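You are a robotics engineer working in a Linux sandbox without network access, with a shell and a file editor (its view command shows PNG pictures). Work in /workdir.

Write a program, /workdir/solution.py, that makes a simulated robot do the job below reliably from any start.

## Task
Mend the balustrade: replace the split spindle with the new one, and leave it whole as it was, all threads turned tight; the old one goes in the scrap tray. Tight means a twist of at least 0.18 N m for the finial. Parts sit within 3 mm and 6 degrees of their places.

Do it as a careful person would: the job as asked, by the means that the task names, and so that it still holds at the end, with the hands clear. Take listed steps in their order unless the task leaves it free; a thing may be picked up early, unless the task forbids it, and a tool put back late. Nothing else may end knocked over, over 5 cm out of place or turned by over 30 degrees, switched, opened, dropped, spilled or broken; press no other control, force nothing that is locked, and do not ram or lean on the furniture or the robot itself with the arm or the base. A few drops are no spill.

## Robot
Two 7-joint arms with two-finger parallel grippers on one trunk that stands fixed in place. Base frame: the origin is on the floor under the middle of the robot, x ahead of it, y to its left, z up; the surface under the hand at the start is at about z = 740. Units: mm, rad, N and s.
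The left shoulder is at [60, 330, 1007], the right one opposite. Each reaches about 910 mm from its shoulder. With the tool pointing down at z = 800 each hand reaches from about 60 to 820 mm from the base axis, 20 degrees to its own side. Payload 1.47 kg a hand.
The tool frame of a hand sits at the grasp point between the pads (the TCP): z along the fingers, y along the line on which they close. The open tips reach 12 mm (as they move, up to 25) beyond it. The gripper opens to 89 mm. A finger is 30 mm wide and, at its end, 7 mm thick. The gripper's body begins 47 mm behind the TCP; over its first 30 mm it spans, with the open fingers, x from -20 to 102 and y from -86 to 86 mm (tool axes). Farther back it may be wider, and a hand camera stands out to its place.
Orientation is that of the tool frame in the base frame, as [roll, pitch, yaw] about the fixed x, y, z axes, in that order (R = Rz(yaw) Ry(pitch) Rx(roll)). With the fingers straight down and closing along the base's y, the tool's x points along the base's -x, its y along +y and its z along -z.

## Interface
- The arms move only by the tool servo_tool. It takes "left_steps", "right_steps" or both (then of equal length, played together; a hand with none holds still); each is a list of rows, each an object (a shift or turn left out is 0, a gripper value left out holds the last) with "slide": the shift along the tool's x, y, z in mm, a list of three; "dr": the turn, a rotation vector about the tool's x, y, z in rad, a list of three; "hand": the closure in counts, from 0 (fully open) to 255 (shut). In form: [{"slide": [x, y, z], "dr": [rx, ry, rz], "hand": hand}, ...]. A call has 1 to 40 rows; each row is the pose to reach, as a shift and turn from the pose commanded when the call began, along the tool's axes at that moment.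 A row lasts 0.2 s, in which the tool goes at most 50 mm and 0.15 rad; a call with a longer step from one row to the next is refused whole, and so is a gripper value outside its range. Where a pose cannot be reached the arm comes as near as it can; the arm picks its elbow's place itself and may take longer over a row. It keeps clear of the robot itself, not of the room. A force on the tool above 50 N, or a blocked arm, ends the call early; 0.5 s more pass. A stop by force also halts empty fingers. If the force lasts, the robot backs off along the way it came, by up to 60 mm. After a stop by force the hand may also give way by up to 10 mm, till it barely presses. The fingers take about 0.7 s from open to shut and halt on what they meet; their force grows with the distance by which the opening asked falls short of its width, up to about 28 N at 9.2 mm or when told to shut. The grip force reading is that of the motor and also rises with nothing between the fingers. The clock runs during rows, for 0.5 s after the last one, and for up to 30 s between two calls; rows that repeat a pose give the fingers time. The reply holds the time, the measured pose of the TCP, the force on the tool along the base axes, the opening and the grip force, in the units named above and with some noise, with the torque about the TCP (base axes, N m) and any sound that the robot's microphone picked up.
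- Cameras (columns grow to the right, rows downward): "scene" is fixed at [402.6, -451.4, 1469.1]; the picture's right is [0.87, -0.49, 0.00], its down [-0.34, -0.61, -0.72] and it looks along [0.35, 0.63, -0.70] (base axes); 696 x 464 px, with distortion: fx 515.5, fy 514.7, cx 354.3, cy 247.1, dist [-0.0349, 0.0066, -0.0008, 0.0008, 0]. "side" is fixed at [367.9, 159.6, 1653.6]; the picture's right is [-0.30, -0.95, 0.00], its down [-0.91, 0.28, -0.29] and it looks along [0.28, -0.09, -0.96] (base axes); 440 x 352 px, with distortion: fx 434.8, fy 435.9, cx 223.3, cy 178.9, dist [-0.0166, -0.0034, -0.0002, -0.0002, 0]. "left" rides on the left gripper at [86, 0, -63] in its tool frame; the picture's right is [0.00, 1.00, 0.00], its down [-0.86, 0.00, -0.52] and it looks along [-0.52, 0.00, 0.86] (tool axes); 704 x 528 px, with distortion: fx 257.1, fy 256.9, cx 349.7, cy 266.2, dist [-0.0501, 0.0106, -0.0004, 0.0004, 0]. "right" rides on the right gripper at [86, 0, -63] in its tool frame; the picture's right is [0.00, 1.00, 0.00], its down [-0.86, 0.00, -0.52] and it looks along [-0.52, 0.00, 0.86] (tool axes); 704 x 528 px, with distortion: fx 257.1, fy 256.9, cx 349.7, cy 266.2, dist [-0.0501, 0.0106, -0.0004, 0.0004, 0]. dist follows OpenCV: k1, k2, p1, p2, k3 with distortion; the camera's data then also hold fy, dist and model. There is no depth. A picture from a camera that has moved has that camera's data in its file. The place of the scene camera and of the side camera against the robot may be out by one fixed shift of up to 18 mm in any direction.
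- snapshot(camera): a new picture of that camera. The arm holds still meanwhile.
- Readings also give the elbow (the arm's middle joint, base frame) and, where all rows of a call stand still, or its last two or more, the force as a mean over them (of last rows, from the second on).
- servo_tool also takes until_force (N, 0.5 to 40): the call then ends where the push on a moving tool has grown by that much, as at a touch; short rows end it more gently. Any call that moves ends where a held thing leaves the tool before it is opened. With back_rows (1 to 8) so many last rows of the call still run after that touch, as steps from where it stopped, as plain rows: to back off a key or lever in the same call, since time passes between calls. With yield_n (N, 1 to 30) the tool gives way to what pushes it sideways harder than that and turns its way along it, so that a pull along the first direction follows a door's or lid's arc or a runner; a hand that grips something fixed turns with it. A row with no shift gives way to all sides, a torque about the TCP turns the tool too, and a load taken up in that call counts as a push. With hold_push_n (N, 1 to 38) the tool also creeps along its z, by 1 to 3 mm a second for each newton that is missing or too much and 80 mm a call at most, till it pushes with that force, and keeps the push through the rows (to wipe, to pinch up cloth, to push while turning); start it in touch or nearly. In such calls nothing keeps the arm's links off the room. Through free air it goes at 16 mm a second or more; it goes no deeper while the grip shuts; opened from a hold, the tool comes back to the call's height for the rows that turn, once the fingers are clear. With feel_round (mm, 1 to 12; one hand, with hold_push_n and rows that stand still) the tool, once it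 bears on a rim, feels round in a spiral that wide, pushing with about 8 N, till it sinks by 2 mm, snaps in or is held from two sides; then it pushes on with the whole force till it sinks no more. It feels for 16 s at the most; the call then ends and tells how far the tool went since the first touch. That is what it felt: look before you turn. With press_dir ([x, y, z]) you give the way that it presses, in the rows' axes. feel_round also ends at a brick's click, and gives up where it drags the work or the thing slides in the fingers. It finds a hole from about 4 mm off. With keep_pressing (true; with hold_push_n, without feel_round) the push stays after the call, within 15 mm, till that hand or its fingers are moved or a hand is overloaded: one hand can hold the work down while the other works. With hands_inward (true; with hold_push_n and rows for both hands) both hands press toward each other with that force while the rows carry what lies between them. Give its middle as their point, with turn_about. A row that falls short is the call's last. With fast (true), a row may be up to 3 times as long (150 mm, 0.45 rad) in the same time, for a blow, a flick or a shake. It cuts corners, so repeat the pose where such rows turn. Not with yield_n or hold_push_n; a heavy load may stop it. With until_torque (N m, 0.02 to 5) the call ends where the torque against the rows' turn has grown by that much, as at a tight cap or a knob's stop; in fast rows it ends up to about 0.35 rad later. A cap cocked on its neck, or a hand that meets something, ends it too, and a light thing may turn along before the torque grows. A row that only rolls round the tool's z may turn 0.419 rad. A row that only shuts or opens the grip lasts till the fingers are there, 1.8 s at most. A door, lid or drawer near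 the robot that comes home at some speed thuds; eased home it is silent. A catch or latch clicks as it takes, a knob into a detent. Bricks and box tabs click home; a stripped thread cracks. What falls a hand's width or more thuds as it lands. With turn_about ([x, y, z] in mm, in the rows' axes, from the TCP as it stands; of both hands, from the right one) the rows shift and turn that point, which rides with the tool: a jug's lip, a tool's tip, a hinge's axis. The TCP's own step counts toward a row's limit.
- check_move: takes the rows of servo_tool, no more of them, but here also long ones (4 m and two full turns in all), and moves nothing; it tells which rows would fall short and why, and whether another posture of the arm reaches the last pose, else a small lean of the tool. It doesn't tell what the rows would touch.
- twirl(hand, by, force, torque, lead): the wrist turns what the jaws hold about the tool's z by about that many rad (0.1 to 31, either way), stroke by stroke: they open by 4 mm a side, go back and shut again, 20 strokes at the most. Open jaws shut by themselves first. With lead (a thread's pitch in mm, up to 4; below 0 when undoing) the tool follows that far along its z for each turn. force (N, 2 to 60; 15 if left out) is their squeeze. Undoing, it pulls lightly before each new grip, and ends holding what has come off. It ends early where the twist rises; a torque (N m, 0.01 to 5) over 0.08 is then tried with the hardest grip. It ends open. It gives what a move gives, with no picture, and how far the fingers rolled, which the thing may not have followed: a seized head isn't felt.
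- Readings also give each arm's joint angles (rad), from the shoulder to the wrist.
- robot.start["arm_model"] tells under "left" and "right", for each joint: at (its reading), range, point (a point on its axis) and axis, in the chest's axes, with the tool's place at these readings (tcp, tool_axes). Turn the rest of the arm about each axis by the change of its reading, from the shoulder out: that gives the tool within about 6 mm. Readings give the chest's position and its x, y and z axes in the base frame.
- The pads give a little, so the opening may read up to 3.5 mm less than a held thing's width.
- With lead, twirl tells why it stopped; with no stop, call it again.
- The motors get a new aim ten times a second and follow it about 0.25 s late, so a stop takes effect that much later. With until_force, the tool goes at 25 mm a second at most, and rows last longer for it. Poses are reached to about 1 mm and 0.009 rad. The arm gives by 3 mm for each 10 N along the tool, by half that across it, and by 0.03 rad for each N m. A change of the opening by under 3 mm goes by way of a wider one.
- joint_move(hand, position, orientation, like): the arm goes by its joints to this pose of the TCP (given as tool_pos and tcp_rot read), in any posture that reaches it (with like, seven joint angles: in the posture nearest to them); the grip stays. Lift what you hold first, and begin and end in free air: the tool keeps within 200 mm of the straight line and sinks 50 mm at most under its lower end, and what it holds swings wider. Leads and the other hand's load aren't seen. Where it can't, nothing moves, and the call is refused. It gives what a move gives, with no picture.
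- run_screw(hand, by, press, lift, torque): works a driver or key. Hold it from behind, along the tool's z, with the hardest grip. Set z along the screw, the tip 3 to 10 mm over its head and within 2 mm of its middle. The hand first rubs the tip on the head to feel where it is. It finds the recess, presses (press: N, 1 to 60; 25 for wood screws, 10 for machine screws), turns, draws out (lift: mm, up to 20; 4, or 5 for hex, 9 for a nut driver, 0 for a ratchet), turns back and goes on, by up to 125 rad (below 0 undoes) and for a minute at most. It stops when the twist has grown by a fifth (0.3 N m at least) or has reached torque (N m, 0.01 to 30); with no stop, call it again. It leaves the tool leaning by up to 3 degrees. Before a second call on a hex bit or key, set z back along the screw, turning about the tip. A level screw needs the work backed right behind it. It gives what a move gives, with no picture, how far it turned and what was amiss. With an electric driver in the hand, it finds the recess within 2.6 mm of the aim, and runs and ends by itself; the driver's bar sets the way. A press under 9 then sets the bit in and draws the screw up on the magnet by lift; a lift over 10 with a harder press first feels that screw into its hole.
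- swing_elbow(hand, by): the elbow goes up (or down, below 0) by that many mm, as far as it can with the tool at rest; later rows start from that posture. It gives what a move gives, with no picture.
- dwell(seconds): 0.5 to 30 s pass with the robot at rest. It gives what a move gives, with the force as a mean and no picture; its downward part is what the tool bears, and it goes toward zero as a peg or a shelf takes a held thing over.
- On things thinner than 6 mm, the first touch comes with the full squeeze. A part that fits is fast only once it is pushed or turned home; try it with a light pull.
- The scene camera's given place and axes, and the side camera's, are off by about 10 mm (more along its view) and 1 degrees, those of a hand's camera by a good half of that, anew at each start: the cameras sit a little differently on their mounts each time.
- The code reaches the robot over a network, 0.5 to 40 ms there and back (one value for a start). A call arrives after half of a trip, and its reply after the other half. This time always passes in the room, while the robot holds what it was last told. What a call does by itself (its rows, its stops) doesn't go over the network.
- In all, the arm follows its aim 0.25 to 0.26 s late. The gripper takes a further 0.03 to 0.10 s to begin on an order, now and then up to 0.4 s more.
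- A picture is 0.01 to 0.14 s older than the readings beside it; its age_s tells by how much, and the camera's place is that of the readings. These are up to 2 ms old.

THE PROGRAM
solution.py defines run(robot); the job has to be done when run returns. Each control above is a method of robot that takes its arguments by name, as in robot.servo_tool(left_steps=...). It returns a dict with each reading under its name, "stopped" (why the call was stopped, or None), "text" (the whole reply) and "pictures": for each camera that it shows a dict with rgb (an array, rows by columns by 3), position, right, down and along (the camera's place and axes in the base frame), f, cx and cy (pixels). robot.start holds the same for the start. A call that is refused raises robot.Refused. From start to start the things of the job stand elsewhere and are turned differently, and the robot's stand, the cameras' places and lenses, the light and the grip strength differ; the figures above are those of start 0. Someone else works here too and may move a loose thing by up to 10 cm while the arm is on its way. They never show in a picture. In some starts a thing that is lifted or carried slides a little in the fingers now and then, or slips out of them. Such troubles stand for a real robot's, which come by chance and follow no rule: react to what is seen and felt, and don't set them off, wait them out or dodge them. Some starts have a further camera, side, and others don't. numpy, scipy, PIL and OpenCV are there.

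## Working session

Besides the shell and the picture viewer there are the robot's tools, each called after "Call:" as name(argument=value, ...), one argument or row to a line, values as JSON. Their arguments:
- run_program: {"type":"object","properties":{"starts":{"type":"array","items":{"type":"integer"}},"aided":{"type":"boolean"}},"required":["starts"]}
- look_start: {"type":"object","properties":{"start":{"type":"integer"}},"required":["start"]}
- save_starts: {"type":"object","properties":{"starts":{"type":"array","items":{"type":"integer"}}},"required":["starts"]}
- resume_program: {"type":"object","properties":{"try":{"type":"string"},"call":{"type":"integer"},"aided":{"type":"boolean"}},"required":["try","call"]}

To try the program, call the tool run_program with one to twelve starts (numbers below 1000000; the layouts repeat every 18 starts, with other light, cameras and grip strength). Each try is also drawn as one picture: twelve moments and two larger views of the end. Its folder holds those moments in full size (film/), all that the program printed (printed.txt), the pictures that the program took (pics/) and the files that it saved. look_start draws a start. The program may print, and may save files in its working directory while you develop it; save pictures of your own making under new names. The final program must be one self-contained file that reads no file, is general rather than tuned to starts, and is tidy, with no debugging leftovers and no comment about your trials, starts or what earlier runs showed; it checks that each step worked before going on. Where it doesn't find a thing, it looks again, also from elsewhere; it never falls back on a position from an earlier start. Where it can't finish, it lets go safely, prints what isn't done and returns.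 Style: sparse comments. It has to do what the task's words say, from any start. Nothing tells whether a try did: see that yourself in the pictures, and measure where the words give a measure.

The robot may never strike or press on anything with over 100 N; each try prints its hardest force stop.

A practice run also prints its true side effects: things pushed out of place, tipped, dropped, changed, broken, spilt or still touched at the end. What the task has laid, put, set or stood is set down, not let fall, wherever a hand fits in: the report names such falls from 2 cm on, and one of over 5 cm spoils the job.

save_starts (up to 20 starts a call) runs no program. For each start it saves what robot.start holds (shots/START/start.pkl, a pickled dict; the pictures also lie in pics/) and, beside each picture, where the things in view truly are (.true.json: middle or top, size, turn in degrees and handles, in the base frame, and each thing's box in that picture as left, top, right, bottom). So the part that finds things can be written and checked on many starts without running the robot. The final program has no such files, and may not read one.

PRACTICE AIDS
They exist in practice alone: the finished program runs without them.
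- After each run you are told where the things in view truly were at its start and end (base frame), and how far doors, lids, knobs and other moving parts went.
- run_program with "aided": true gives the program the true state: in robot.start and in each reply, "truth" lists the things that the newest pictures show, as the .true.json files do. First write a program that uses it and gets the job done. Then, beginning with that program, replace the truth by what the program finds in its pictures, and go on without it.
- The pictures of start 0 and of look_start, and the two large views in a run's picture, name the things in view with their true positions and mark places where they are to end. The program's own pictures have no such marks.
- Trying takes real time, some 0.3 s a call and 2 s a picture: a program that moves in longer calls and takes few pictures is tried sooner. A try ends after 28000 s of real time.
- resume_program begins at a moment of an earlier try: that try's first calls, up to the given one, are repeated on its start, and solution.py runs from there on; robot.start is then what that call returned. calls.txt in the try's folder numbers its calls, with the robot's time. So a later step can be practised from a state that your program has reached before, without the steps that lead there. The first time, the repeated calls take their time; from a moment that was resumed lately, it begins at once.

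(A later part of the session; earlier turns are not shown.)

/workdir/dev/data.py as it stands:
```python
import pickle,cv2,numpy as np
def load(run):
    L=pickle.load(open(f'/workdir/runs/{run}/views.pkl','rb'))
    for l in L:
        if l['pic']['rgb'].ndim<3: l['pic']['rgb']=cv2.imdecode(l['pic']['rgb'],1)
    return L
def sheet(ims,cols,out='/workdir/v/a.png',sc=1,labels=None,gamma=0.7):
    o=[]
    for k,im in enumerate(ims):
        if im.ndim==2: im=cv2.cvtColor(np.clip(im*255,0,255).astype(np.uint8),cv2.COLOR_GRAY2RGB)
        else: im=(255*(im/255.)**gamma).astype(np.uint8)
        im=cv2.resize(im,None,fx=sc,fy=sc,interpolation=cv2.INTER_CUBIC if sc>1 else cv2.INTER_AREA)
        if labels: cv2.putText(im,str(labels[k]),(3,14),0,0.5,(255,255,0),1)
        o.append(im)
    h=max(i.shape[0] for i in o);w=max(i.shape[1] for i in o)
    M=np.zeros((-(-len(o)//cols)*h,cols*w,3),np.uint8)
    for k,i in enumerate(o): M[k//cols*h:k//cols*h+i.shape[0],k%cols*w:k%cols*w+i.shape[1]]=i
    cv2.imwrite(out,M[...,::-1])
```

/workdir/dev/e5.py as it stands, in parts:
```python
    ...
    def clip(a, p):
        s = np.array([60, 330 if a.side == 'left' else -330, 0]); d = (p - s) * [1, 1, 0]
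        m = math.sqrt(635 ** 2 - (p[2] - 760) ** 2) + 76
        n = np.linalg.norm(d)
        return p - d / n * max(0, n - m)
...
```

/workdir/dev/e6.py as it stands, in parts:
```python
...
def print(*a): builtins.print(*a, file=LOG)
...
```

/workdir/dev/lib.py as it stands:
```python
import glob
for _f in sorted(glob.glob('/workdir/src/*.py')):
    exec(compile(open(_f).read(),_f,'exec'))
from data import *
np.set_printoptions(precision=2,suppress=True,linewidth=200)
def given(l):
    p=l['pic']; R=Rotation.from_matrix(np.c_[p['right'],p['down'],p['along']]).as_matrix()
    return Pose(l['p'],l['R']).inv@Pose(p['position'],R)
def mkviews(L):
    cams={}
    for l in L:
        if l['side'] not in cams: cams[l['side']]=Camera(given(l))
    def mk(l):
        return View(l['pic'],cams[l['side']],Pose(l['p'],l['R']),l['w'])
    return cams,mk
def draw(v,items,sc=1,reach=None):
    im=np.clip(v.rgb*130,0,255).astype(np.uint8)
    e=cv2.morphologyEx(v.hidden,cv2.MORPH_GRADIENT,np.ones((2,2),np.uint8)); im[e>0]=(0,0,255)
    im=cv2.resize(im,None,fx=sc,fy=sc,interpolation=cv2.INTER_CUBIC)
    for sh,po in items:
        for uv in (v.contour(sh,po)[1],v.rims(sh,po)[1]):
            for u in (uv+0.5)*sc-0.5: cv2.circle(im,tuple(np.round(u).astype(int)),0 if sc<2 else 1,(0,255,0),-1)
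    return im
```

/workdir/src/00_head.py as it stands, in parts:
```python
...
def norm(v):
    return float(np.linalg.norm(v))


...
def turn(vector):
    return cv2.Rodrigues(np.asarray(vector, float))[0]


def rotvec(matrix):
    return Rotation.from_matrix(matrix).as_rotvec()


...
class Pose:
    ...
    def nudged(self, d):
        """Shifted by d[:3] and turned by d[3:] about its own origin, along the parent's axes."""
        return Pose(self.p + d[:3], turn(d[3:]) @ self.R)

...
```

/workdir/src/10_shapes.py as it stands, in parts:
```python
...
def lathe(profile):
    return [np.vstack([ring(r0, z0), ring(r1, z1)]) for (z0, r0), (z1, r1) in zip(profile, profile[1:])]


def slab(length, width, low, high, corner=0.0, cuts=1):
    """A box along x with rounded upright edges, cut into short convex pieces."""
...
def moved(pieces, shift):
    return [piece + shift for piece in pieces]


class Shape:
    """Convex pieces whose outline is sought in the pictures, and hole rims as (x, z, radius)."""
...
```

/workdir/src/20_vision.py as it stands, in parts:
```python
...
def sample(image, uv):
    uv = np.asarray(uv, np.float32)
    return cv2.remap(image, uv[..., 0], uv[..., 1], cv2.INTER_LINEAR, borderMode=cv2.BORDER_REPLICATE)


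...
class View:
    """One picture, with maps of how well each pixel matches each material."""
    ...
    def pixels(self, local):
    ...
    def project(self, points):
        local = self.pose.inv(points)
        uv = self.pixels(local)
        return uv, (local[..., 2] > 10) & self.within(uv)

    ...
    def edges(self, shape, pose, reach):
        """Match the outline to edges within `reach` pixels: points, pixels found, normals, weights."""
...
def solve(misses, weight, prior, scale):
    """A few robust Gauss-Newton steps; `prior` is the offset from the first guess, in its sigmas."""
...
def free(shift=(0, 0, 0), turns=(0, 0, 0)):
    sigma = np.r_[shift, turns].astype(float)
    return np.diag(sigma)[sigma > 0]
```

```bash
cat > /tmp/c.py <<'E'
import sys; sys.path.insert(0,'/workdir/dev')
import lib; lib.TABLE_ABOUT=740.
from lib import *
from scipy.optimize import least_squares
for run in ('008_start2','008_start4','008_start7'):
  L=load(run)
  for side in ('left','right'):
    S=[l for l in L if l['side']==side]
    g0=given(S[0])
    def res(x):
        o=[]
        for l in S:
            T=Pose(l['p'],l['R']); c=T@given(l); m=T.nudged(x[6:])@g0.nudged(x[:6])
            o.append(np.r_[c.p-m.p,rotvec(c.R@m.R.T)*100])
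        return np.ravel(o)
    r=least_squares(res,np.zeros(12))
    print(run,side,g0.nudged(r.x[:6]).p,r.x[6:9],r.x[9:]*1000,r.fun.reshape(-1,6).std(0))
l=S[0]; print(Rotation.from_matrix(l['R']).as_euler('xyz'))
for l in S[:12]: print(l['tag'],given(l).p, rotvec(given(l).R@g0.R.T)*1000,np.round(Rotation.from_matrix(l['R']).as_euler('xyz')*1000))
E
python3 /tmp/c.py
```

```text
008_start2 left [ 86.18   3.29 -66.17] [-0.65 -0.24 -3.1 ] [ 2.84  0.62 37.67] [0.16 0.15 0.29 0.07 0.08 0.08]
008_start2 right [ 86.21   0.08 -63.04] [-0.59  0.67  0.69] [2.38 0.97 1.08] [0.15 0.17 0.2  0.06 0.07 0.05]
008_start4 left [ 85.77  -1.96 -67.08] [ 0.   -0.76 -4.86] [ -0.66  -1.37 -22.66] [0.14 0.16 0.17 0.07 0.06 0.06]
008_start4 right [ 86.24   0.05 -63.25] [-0.59 -0.15  0.57] [-0.53 -1.36  0.7 ] [0.19 0.16 0.19 0.06 0.07 0.06]
008_start7 left [ 86.15   0.6  -64.36] [-0.85  0.14 -1.52] [-1.24  0.16  7.09] [0.16 0.14 0.14 0.07 0.06 0.06]
008_start7 right [ 86.18  -0.04 -63.23] [0.07 0.73 0.66] [-1.39  0.08 -0.72] [0.14 0.17 0.15 0.06 0.06 0.06]
[ 3.14  0.   -0.06]
prefin [ 86.14  -1.06 -64.05] [0. 0. 0.] [3141.    4.  -60.]
gripfin [ 86.13  -1.08 -63.85] [ 0.21 -0.52  0.12] [3141.    4.  -58.]
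off [ 86.12   0.73 -63.77] [4.21 0.46 0.12] [-3140.     2.  3049.]
lifted [ 86.81  -0.04 -63.71] [ 3.22 -1.15  0.03] [3141.    7. 1447.]
carried [ 87.04   0.07 -63.77] [ 1.9  -2.3   0.72] [3141.    2. 1447.]
down [ 86.9   -0.16 -64.05] [ 1.38 -1.39  0.08] [-3140.     4.  1447.]
parked [ 86.62   0.11 -63.85] [ 2.88 -1.35  0.06] [3141.    4. 1447.]
presplit [ 85.69   0.84 -63.54] [3.26 0.2  0.04] [-3138.   799. -3140.]
gripsplit [ 85.67   0.87 -63.7 ] [ 3.56 -0.37 -0.2 ] [3136.  805. 3136.]
splitlifted [ 85.46   0.36 -63.63] [ 1.95 -0.57 -1.45] [3136.  805. 3134.]
splitlifted [ 85.94   0.96 -63.68] [ 3.91 -0.92 -0.12] [3138.  803. 3140.]
splitcarried [ 87.     0.35 -64.2 ] [ 1.7  -2.17  0.04] [3136.    0. 1744.]
```

```bash
cat > /tmp/c.py <<'E'
import sys; sys.path.insert(0,'/workdir/dev')
import lib; lib.TABLE_ABOUT=740.
from lib import *
a=math.atan2(0.5176,0.8556)
NOM=Pose([86.2,0,-63.2],np.c_[Y,[-math.cos(a),0,-math.sin(a)],[-math.sin(a),0,math.cos(a)]])
for s in (2,4,7,8,12,13):
  L=load(f'008_start{s}')
  for side in ('left','right'):
    A=[];b1=[];b2=[];d=[]
    for l in L:
        if l['side']!=side: continue
        T=Pose(l['p'],l['R']); T2=T@given(l)@NOM.inv; d.append(np.r_[T.p-T2.p,1000*rotvec(T.R@T2.R.T)])
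        if not 10<l['w']<29 or not any(k in l['tag'] for k in('lifted','carried','over')): continue
        c=min((np.array(t['centre']) for t in l['truth'] if 'centre' in t),key=lambda c:norm(c-T.p))
        A.append(T.R[:2,1]); b1.append(T.inv(c)[1]); b2.append(T2.inv(c)[1])
    print(s,side,len(A),'reading',np.linalg.lstsq(A,b1,rcond=0.1)[0],'cam',np.linalg.lstsq(A,b2,rcond=0.1)[0],np.mean(d,0),np.std(d,0))
E
python3 /tmp/c.py
```

```text
2 left 9 reading [ 0.16 -0.23] cam [ 0.86 -0.04] [ 0.71  0.31  0.17 -2.57 -1.17 -0.06] [0.18 0.14 0.26 0.59 0.9  0.81]
2 right 13 reading [-0.13 -0.02] cam [ 0.46 -0.75] [ 0.58 -0.72 -0.48 -3.17 -1.37 -0.16] [0.17 0.17 0.2  0.64 0.77 0.55]
4 left 9 reading [ 0.26 -0.04] cam [0.12 0.89] [-0.06  0.49  1.02  0.99  1.94  0.1 ] [0.25 0.24 0.17 0.64 0.57 0.61]
4 right 13 reading [ 0.15 -0.15] cam [ 0.69 -0.01] [ 0.56  0.12 -0.58  0.47  1.96  0.1 ] [0.21 0.14 0.19 0.63 0.92 0.64]
7 left 9 reading [-0.14  0.04] cam [0.67 0.1 ] [ 0.8  -0.14  0.41  1.8  -0.15  0.58] [0.16 0.15 0.14 0.69 0.65 0.58]
7 right 13 reading [-0.06  0.06] cam [-0.11 -0.57] [-0.05 -0.71 -0.65  1.42 -0.26  0.51] [0.14 0.16 0.15 0.75 0.73 0.64]
8 left 7 reading [0.04 0.  ] cam [-0.02 -0.  ] [-0.08  0.62  0.31  1.29  0.38 -1.02] [0.14 0.16 0.16 0.61 0.81 0.55]
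8 right 11 reading [-0.18  0.24] cam [0.31 0.37] [ 0.38  0.22 -0.41  0.73  0.08 -1.11] [0.18 0.21 0.14 0.66 1.03 0.72]
12 left 5 reading [0.28 0.01] cam [-0.22 -0.01] [-0.4  -0.65  0.44  2.5  -1.75 -0.11] [0.22 0.25 0.45 0.78 0.93 0.44]
12 right 11 reading [ 0.16 -0.02] cam [-0.49  0.37] [-0.57  0.36 -0.6   1.86 -1.33  0.21] [0.15 0.17 0.17 0.63 0.9  0.86]
13 left 4 reading [-0.1  -0.01] cam [0.34 0.02] [0.4  0.64 0.37 0.6  0.25 0.83] [0.21 0.24 0.41 0.87 1.07 0.46]
13 right 11 reading [0.  0.4] cam [0.69 0.15] [ 0.64 -0.2  -0.46  0.38  0.34  0.7 ] [0.2  0.19 0.21 0.45 0.8  0.67]
```

```bash
cd /workdir
cat > /tmp/c.py <<'E'
import sys; sys.path.insert(0,'/workdir/dev')
import lib; lib.TABLE_ABOUT=740.
from lib import *
FIN=[(0,10),(4,10),(7,8),(12,12),(19,13.5),(27,11),(35,4.5),(41,2)]
rail=slab(370,28,-6.5,6.5,5,8)
sh=Shape(rail+moved(lathe(FIN),(165,0,6.5))+moved(lathe(FIN),(-165,0,6.5)),holes=[(x,6.5,5.7) for x in (-110,-55,0,55,110)])
L=load('006_start9'); cams,mk=mkviews(L)
V=[mk(l) for l in L if l['side']=='right']
P=Pose([610,90,848.5],turn(Z*np.pi/2))
print(fit(V,sh,P,free((.01,.01,.01)),(25,20,12,8,5,3,2,2),True)[1],cams['right'].mount.p,rotvec(cams['right'].mount.R@cams['right'].given.R.T)*1000)
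v=V[1]
yy,zz=np.meshgrid(np.arange(-110,120,1/6),np.arange(905,735,-1/6))
im=sample(v.rgb,v.project(np.stack([yy*0+610,yy,zz],-1))[0]); im=np.clip(im*170,0,255).astype(np.uint8)
for z in range(740,905,10):
    r=int((905-z)*6); im[r,::4]=(0,255,255); cv2.putText(im,str(z),(0,r),0,.4,(255,255,0))
for y in range(-105,120,10): im[::6,int((y+110)*6)]=(0,255,255)
sheet([im],1)
E
python3 /tmp/c.py
```

```text
0.6580849141824752 [ 91.99   4.34 -67.6 ] [8.42 0.15 7.96]
```

View /workdir/v/a.png

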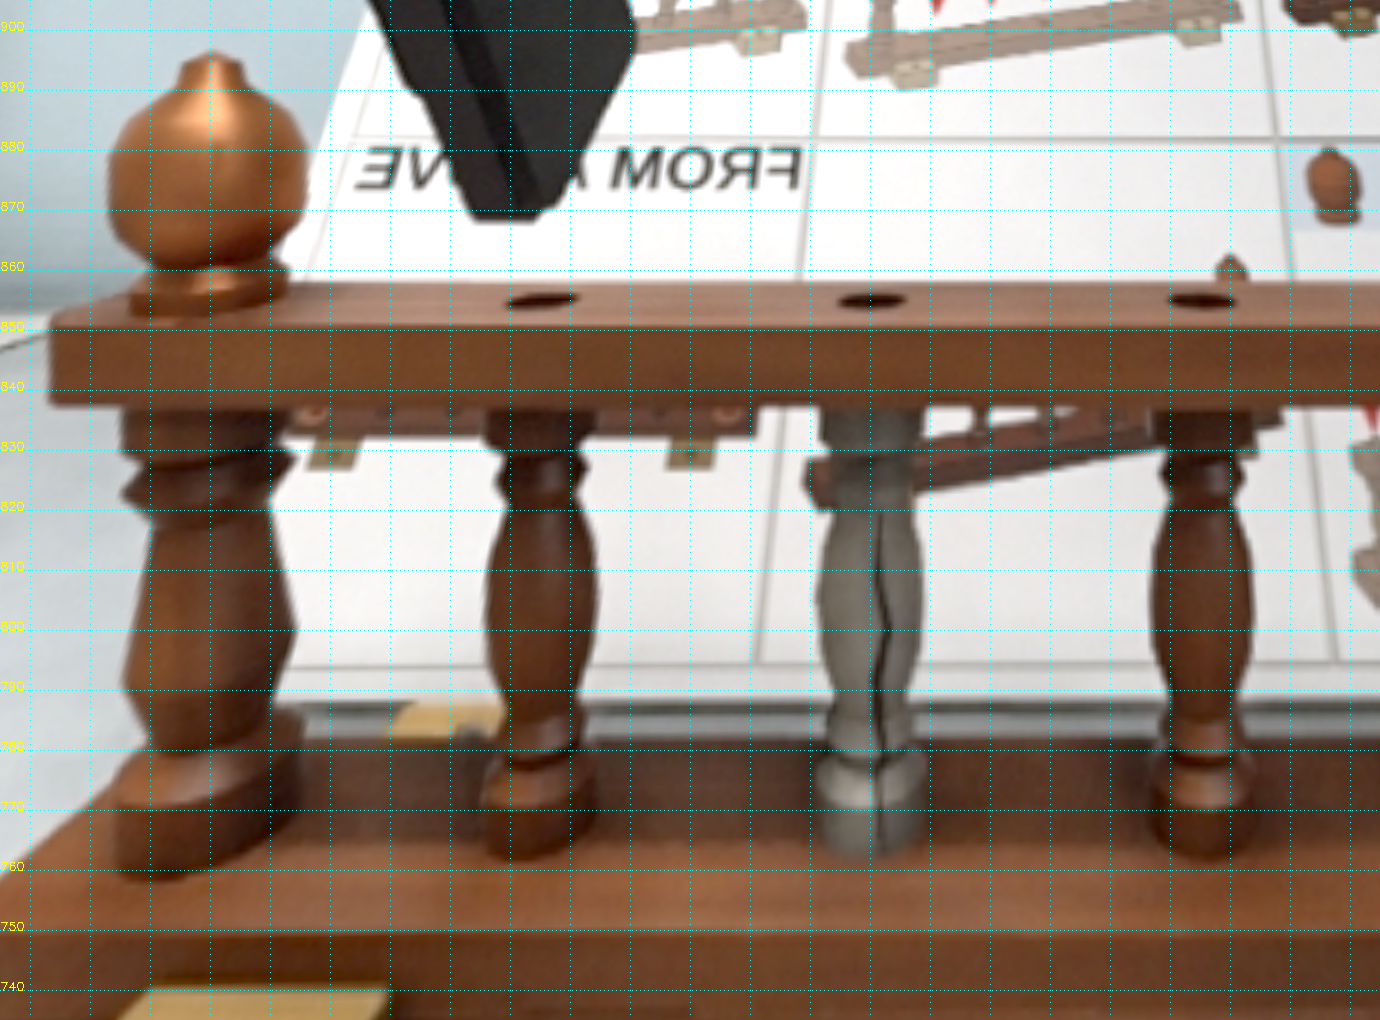

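```bash
cat > /workdir/dev/dims.py <<'E'
import sys; sys.path.insert(0,'/workdir/dev')
import lib; lib.TABLE_ABOUT=740.
from lib import *
Pose.__call__=lambda s,p: np.asarray(p,float)[...,:3]@s.R.T+s.p
D=dict(Lb=380,Wb=44,zb0=748,zb1=768,rc=5,rh=5.7,
 s0=9,s1=8.3,s2z=17,s2=6,s3z=21.5,s3=7.5,s4z=25,s4=5.5,s5z=29,s5=9,s6z=37,s7=4.5,s7z=42.5,s8=2,
 p0=13,p0z=777,p1z=783,p1=8.5,p2z=795,p2=12,p3z=820,p3=8.5,p4z=826,p4=12,p5z=830,p5=9,p6z=834,p6=12,
 f0=11,f1z=3,f2z=6,f2=8,f3=12,f4=13.3,f5=13.3,f6=11.5,f7=8,f8=4.5,f8z=35,f9=3.5,f9z=39.5)
def models(d):
    g=type('o',(),d)
    h=[(0,g.s0),(9,g.s1),(g.s2z,g.s2),(g.s3z,g.s3),(g.s4z,g.s4),(g.s5z,g.s5),(g.s6z,g.s5),(g.s6z,g.s7),(g.s7z,g.s7),(46,g.s8)]
    sp=lathe([(-z,r) for z,r in h[:0:-1]]+h)
    po=lathe([(768,g.p0),(g.p0z,g.p0),(g.p1z,g.p1),(g.p2z,g.p2),(g.p3z,g.p3),(g.p4z,g.p4),(g.p5z,g.p5),(g.p6z,g.p6),(842,g.p6)])
    fi=lathe([(0,g.f0),(g.f1z,g.f0),(g.f2z,g.f2),(11,g.f3),(16,g.f4),(22,g.f5),(28,g.f6),(32,g.f7),(g.f8z,g.f8),(g.f9z,g.f9),(41,0.5)])
    base=slab(g.Lb,g.Wb,g.zb0,g.zb1,0,8)
    for x in (-165,165): base+=moved(po,(x,0,0))
    for x in (-110,0,55,110): base+=moved(sp,(x,0,805))
    base+=moved(sp[3:],(-262,40,793))
    rail=slab(370,28,842,855,g.rc,8)
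    return dict(bare=base,full=base+rail+moved(fi,(165,0,855))+moved(fi,(-165,0,855)))
data=[]
for run,C in (('006_start9',(610,90)),('006_start15',(610,90)),('006_start1',(660,90)),('008_start2',(610,90)),('008_start4',(610,140)),('008_start7',(610,90)),('008_start13',(610,90))):
    L=load(run); cams,mk=mkviews(L)
    if run<'007': V=[(mk(l),'full') for l in L if l['side']=='right']
    else: V=[(mk(l),'full') for l in L[:2]]+[(mk(l),'bare') for l in L if l['tag'] in('presplit','gripsplit','prenew','splitlifted')]
    data.append((cams['right'],V,Pose([*C,0],turn(Z*np.pi/2))))
keys=list(D); D0=dict(D)
View.rims=lambda s,sh,p:(np.zeros((0,3+len(keys))),np.zeros((0,2)),np.zeros((0,2)))
for it,reach in enumerate((25,18,12,8,5,3,3,2,2,2)):
    M=models(D); dM=[models({**D,k:D[k]+1}) for k in keys]
    S={n:Shape([np.c_[p,np.zeros((len(p),len(keys)))] for p in M[n]]) for n in M}
    SS={n:Shape([np.hstack([p]+[m[n][i]-p for m in dM]) for i,p in enumerate(M[n])]) for n in M}
    View.rims=lambda s,sh,p:(np.zeros((0,3+3*len(keys))),np.zeros((0,2)),np.zeros((0,2)))
    F=[[v.edges(SS[n],P,reach) for v,n in V] for c,V,P in data]
    nk=len(keys); sl=np.array([8,8,8,.015,.015,.015]); sg=2.0 if it>3 else 0.01
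    def misses(x):
        o=[]
        for j,(c,V,P) in enumerate(data):
            m=c.mount.nudged(x[nk+6*j:nk+6*j+6]*sl)
            for (v,n),(pts,uv,nr,w) in zip(V,F[j]):
                q=pts[:,:3]+np.einsum('nkd,k->nd',pts[:,3:].reshape(len(pts),nk,3),x[:nk]*sg)
                o.append(((v.pixels(((v.tool@m).inv@P)(q))-uv)*nr).sum(1))
        return np.concatenate(o)
    w=np.concatenate([f[3] for Fj in F for f in Fj])
    x=solve(misses,w,np.r_[[(D[k]-D0[k])/2 for k in keys],np.zeros(6*len(data))],0.6*reach)
    r=misses(x)
    for j,(c,V,P) in enumerate(data): c.mount=c.mount.nudged(x[nk+6*j:nk+6*j+6]*sl)
    for k,dx in zip(keys,x): D[k]+=dx*sg
print(np.median(np.abs(r[w>.5])),np.mean(w>.5)); print({k:round(float(v),1) for k,v in D.items()})
for c,V,P in data: print(c.mount.p,rotvec(c.mount.R@c.given.R.T)*1000)
View.rims=lambda s,sh,p:(np.zeros((0,3)),np.zeros((0,2)),np.zeros((0,2)))
c,V,P=data[3]; M=models(D)
sheet([draw(V[i][0],[(Shape(M[V[i][1]]),P)],2)[300:950] for i in (0,3)],1)
E
cd /workdir/dev; time python3 dims.py
```

```text
0.30323594599995074 0.9059589384076114
{'Lb': 378.8, 'Wb': 43.4, 'zb0': 748.2, 'zb1': 768.1, 'rc': 9.5, 'rh': 5.7, 's0': 8.8, 's1': 8.1, 's2z': 16.9, 's2': 5.4, 's3z': 21.0, 's3': 7.3, 's4z': 25.1, 's4': 5.6, 's5z': 28.0, 's5': 8.8, 's6z': 37.0, 's7': 4.7, 's7z': 42.3, 's8': 2.3, 'p0': 12.8, 'p0z': 780.0, 'p1z': 784.0, 'p1': 7.8, 'p2z': 795.9, 'p2': 11.7, 'p3z': 820.1, 'p3': 7.8, 'p4z': 826.0, 'p4': 11.8, 'p5z': 830.1, 'p5': 8.7, 'p6z': 833.0, 'p6': 11.8, 'f0': 10.7, 'f1z': 4.2, 'f2z': 6.7, 'f2': 7.4, 'f3': 11.8, 'f4': 13.3, 'f5': 13.5, 'f6': 12.4, 'f7': 9.8, 'f8': 5.0, 'f8z': 35.6, 'f9': 3.9, 'f9z': 40.0}
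[ 91.85   4.34 -67.96] [8.52 1.64 8.02]
[ 78.89  -4.93 -51.02] [13.71  1.19 -1.16]
[ 86.29   7.73 -68.93] [ 3.04 -4.05  3.55]
[ 93.16   0.52 -73.97] [-0.14  0.92 -4.76]
[ 81.69   6.9  -56.33] [6.22 5.71 9.6 ]
[ 85.6   -2.81 -63.64] [ 5.11  3.89 -6.17]
[ 85.33   3.99 -60.72] [-2.13 -1.56  5.64]
real	0m25.438s
user	0m26.508s
sys	0m1.217s
```

View /workdir/v/a.png

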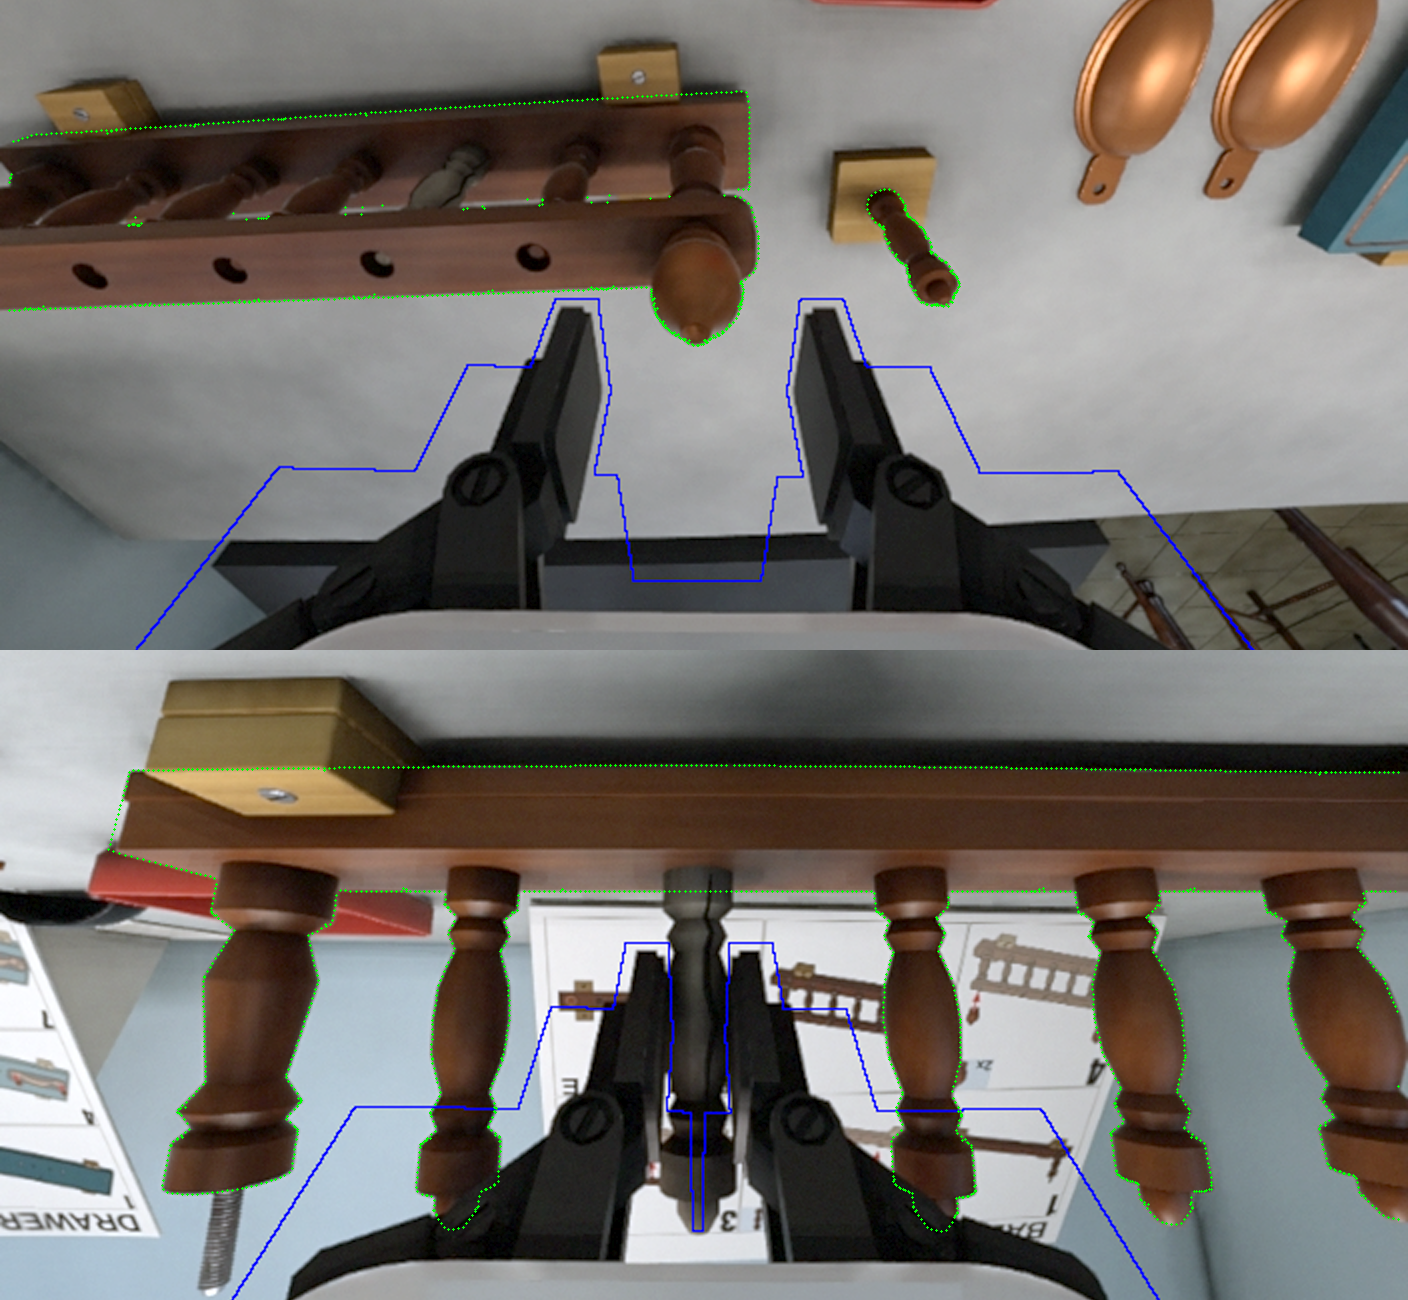

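```bash
cd /workdir && ls -la . src dev && cat src/00_head.py src/10_shapes.py
```

```text
.:
total 48
drwxr-xr-x  9 agent agent  4096 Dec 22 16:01 .
drwxr-xr-x 22 root  root   4096 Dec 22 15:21 ..
drwxr-xr-x  2 agent agent  4096 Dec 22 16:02 dev
drwxr-xr-x  2 agent agent  4096 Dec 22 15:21 pics
drwxr-xr-x 18 agent agent  4096 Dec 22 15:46 runs
drwxr-xr-x 24 agent agent  4096 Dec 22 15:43 shots
-rw-r--r--  1 agent agent 11867 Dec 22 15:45 solution.py
drwxr-xr-x  2 agent agent  4096 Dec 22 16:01 src
drwxr-xr-x  3 agent agent  4096 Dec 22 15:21 start0
drwxr-xr-x  2 agent agent  4096 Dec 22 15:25 v

dev:
total 64
drwxr-xr-x 2 agent agent 4096 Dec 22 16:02 .
drwxr-xr-x 9 agent agent 4096 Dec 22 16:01 ..
-rw-r--r-- 1 agent agent 2720 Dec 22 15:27 base.py
-rw-r--r-- 1 agent agent  930 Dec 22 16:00 data.py
-rw-r--r-- 1 agent agent 3423 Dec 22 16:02 dims.py
-rw-r--r-- 1 agent agent  841 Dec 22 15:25 e1.py
-rw-r--r-- 1 agent agent 1157 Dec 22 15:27 e2.py
-rw-r--r-- 1 agent agent  567 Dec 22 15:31 e3.py
-rw-r--r-- 1 agent agent 1523 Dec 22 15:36 e4.py
-rw-r--r-- 1 agent agent 1391 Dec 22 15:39 e5.py
-rw-r--r-- 1 agent agent 9147 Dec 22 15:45 e6.py
-rw-r--r-- 1 agent agent 1025 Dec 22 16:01 lib.py
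-rw-r--r-- 1 agent agent  785 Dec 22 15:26 mont.py

src:
total 28
drwxr-xr-x 2 agent agent  4096 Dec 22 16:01 .
drwxr-xr-x 9 agent agent  4096 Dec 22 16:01 ..
-rw-r--r-- 1 agent agent  2235 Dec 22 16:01 00_head.py
-rw-r--r-- 1 agent agent  1168 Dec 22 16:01 10_shapes.py
-rw-r--r-- 1 agent agent 11630 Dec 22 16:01 20_vision.py
"""Mend the balustrade: finials and rail off, split spindle out, new one in, rail and finials back."""
import math

import cv2
import numpy as np
from scipy.ndimage import gaussian_filter1d, uniform_filter1d
from scipy.spatial.transform import Rotation

X, Y, Z = np.eye(3)
DOWN = np.diag([-1.0, 1.0, -1.0])


class Trouble(Exception):
    """A step failed, but may be tried again after a new look."""


class Lost(Trouble):
    """The fingers are empty where they should hold a part."""


class Stuck(Exception):
    """The job cannot go on."""


# ---------------------------------------------------------------- geometry

def norm(v):
    return float(np.linalg.norm(v))


def unit(v):
    return np.asarray(v, float) / max(norm(v), 1e-9)


def turn(vector):
    return cv2.Rodrigues(np.asarray(vector, float))[0]


def rotvec(matrix):
    return Rotation.from_matrix(matrix).as_rotvec()


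def wrap(angle, period=2 * math.pi):
    return (angle + period / 2) % period - period / 2


def heading(v):
    return math.atan2(v[1], v[0])


def swing(a, b):
    """The shortest turn that takes direction a to b."""
    axis = np.cross(a, b)
    return turn(unit(axis) * math.atan2(norm(axis), a @ b))


def tool_axes(yaw, lean=0.0):
    """Fingers down with the camera facing `yaw`; a positive lean lowers the camera."""
    return turn(Z * yaw) @ turn(-Y * lean) @ DOWN


def at_height(p, z):
    return np.array([p[0], p[1], z], float)


class Pose:
    def __init__(self, p=(0, 0, 0), R=None):
        self.p = np.array(p, float)
        self.R = np.eye(3) if R is None else np.array(R, float)

    def __call__(self, points):
        return np.asarray(points, float) @ self.R.T + self.p

    def __matmul__(self, other):
        return Pose(self(other.p), self.R @ other.R)

    @property
    def inv(self):
        return Pose(-self.R.T @ self.p, self.R.T)

    def shifted(self, d):
        return Pose(self.p + d, self.R)

    def nudged(self, d):
        """Shifted by d[:3] and turned by d[3:] about its own origin, along the parent's axes."""
        return Pose(self.p + d[:3], turn(d[3:]) @ self.R)

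    def toward(self, other, share):
        return self.nudged(share * np.r_[other.p - self.p, rotvec(other.R @ self.R.T)])


# ---------------------------------------------------------------- shapes of the parts (mm)

def ring(radius, z, n=24):
    a = np.arange(n) * 2 * math.pi / n
    return np.c_[radius * np.cos(a), radius * np.sin(a), np.full(n, float(z))]


def lathe(profile):
    return [np.vstack([ring(r0, z0), ring(r1, z1)]) for (z0, r0), (z1, r1) in zip(profile, profile[1:])]


def slab(length, width, low, high, corner=0.0, cuts=1):
    """A box along x with rounded upright edges, cut into short convex pieces."""
    pieces = []
    ends = np.linspace(-length / 2 + corner, length / 2 - corner, cuts + 1)
    for pair in zip(ends, ends[1:]):
        pieces.append(np.vstack([ring(corner, z, 12 if corner else 1) + (x, side * (width / 2 - corner), 0)
                                 for x in pair for side in (-1, 1) for z in (low, high)]))
    return pieces


def moved(pieces, shift):
    return [piece + shift for piece in pieces]


class Shape:
    """Convex pieces whose outline is sought in the pictures, and hole rims as (x, z, radius)."""

    def __init__(self, pieces, colour="wood", holes=()):
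        self.pieces, self.colour, self.holes = pieces, colour, holes
```

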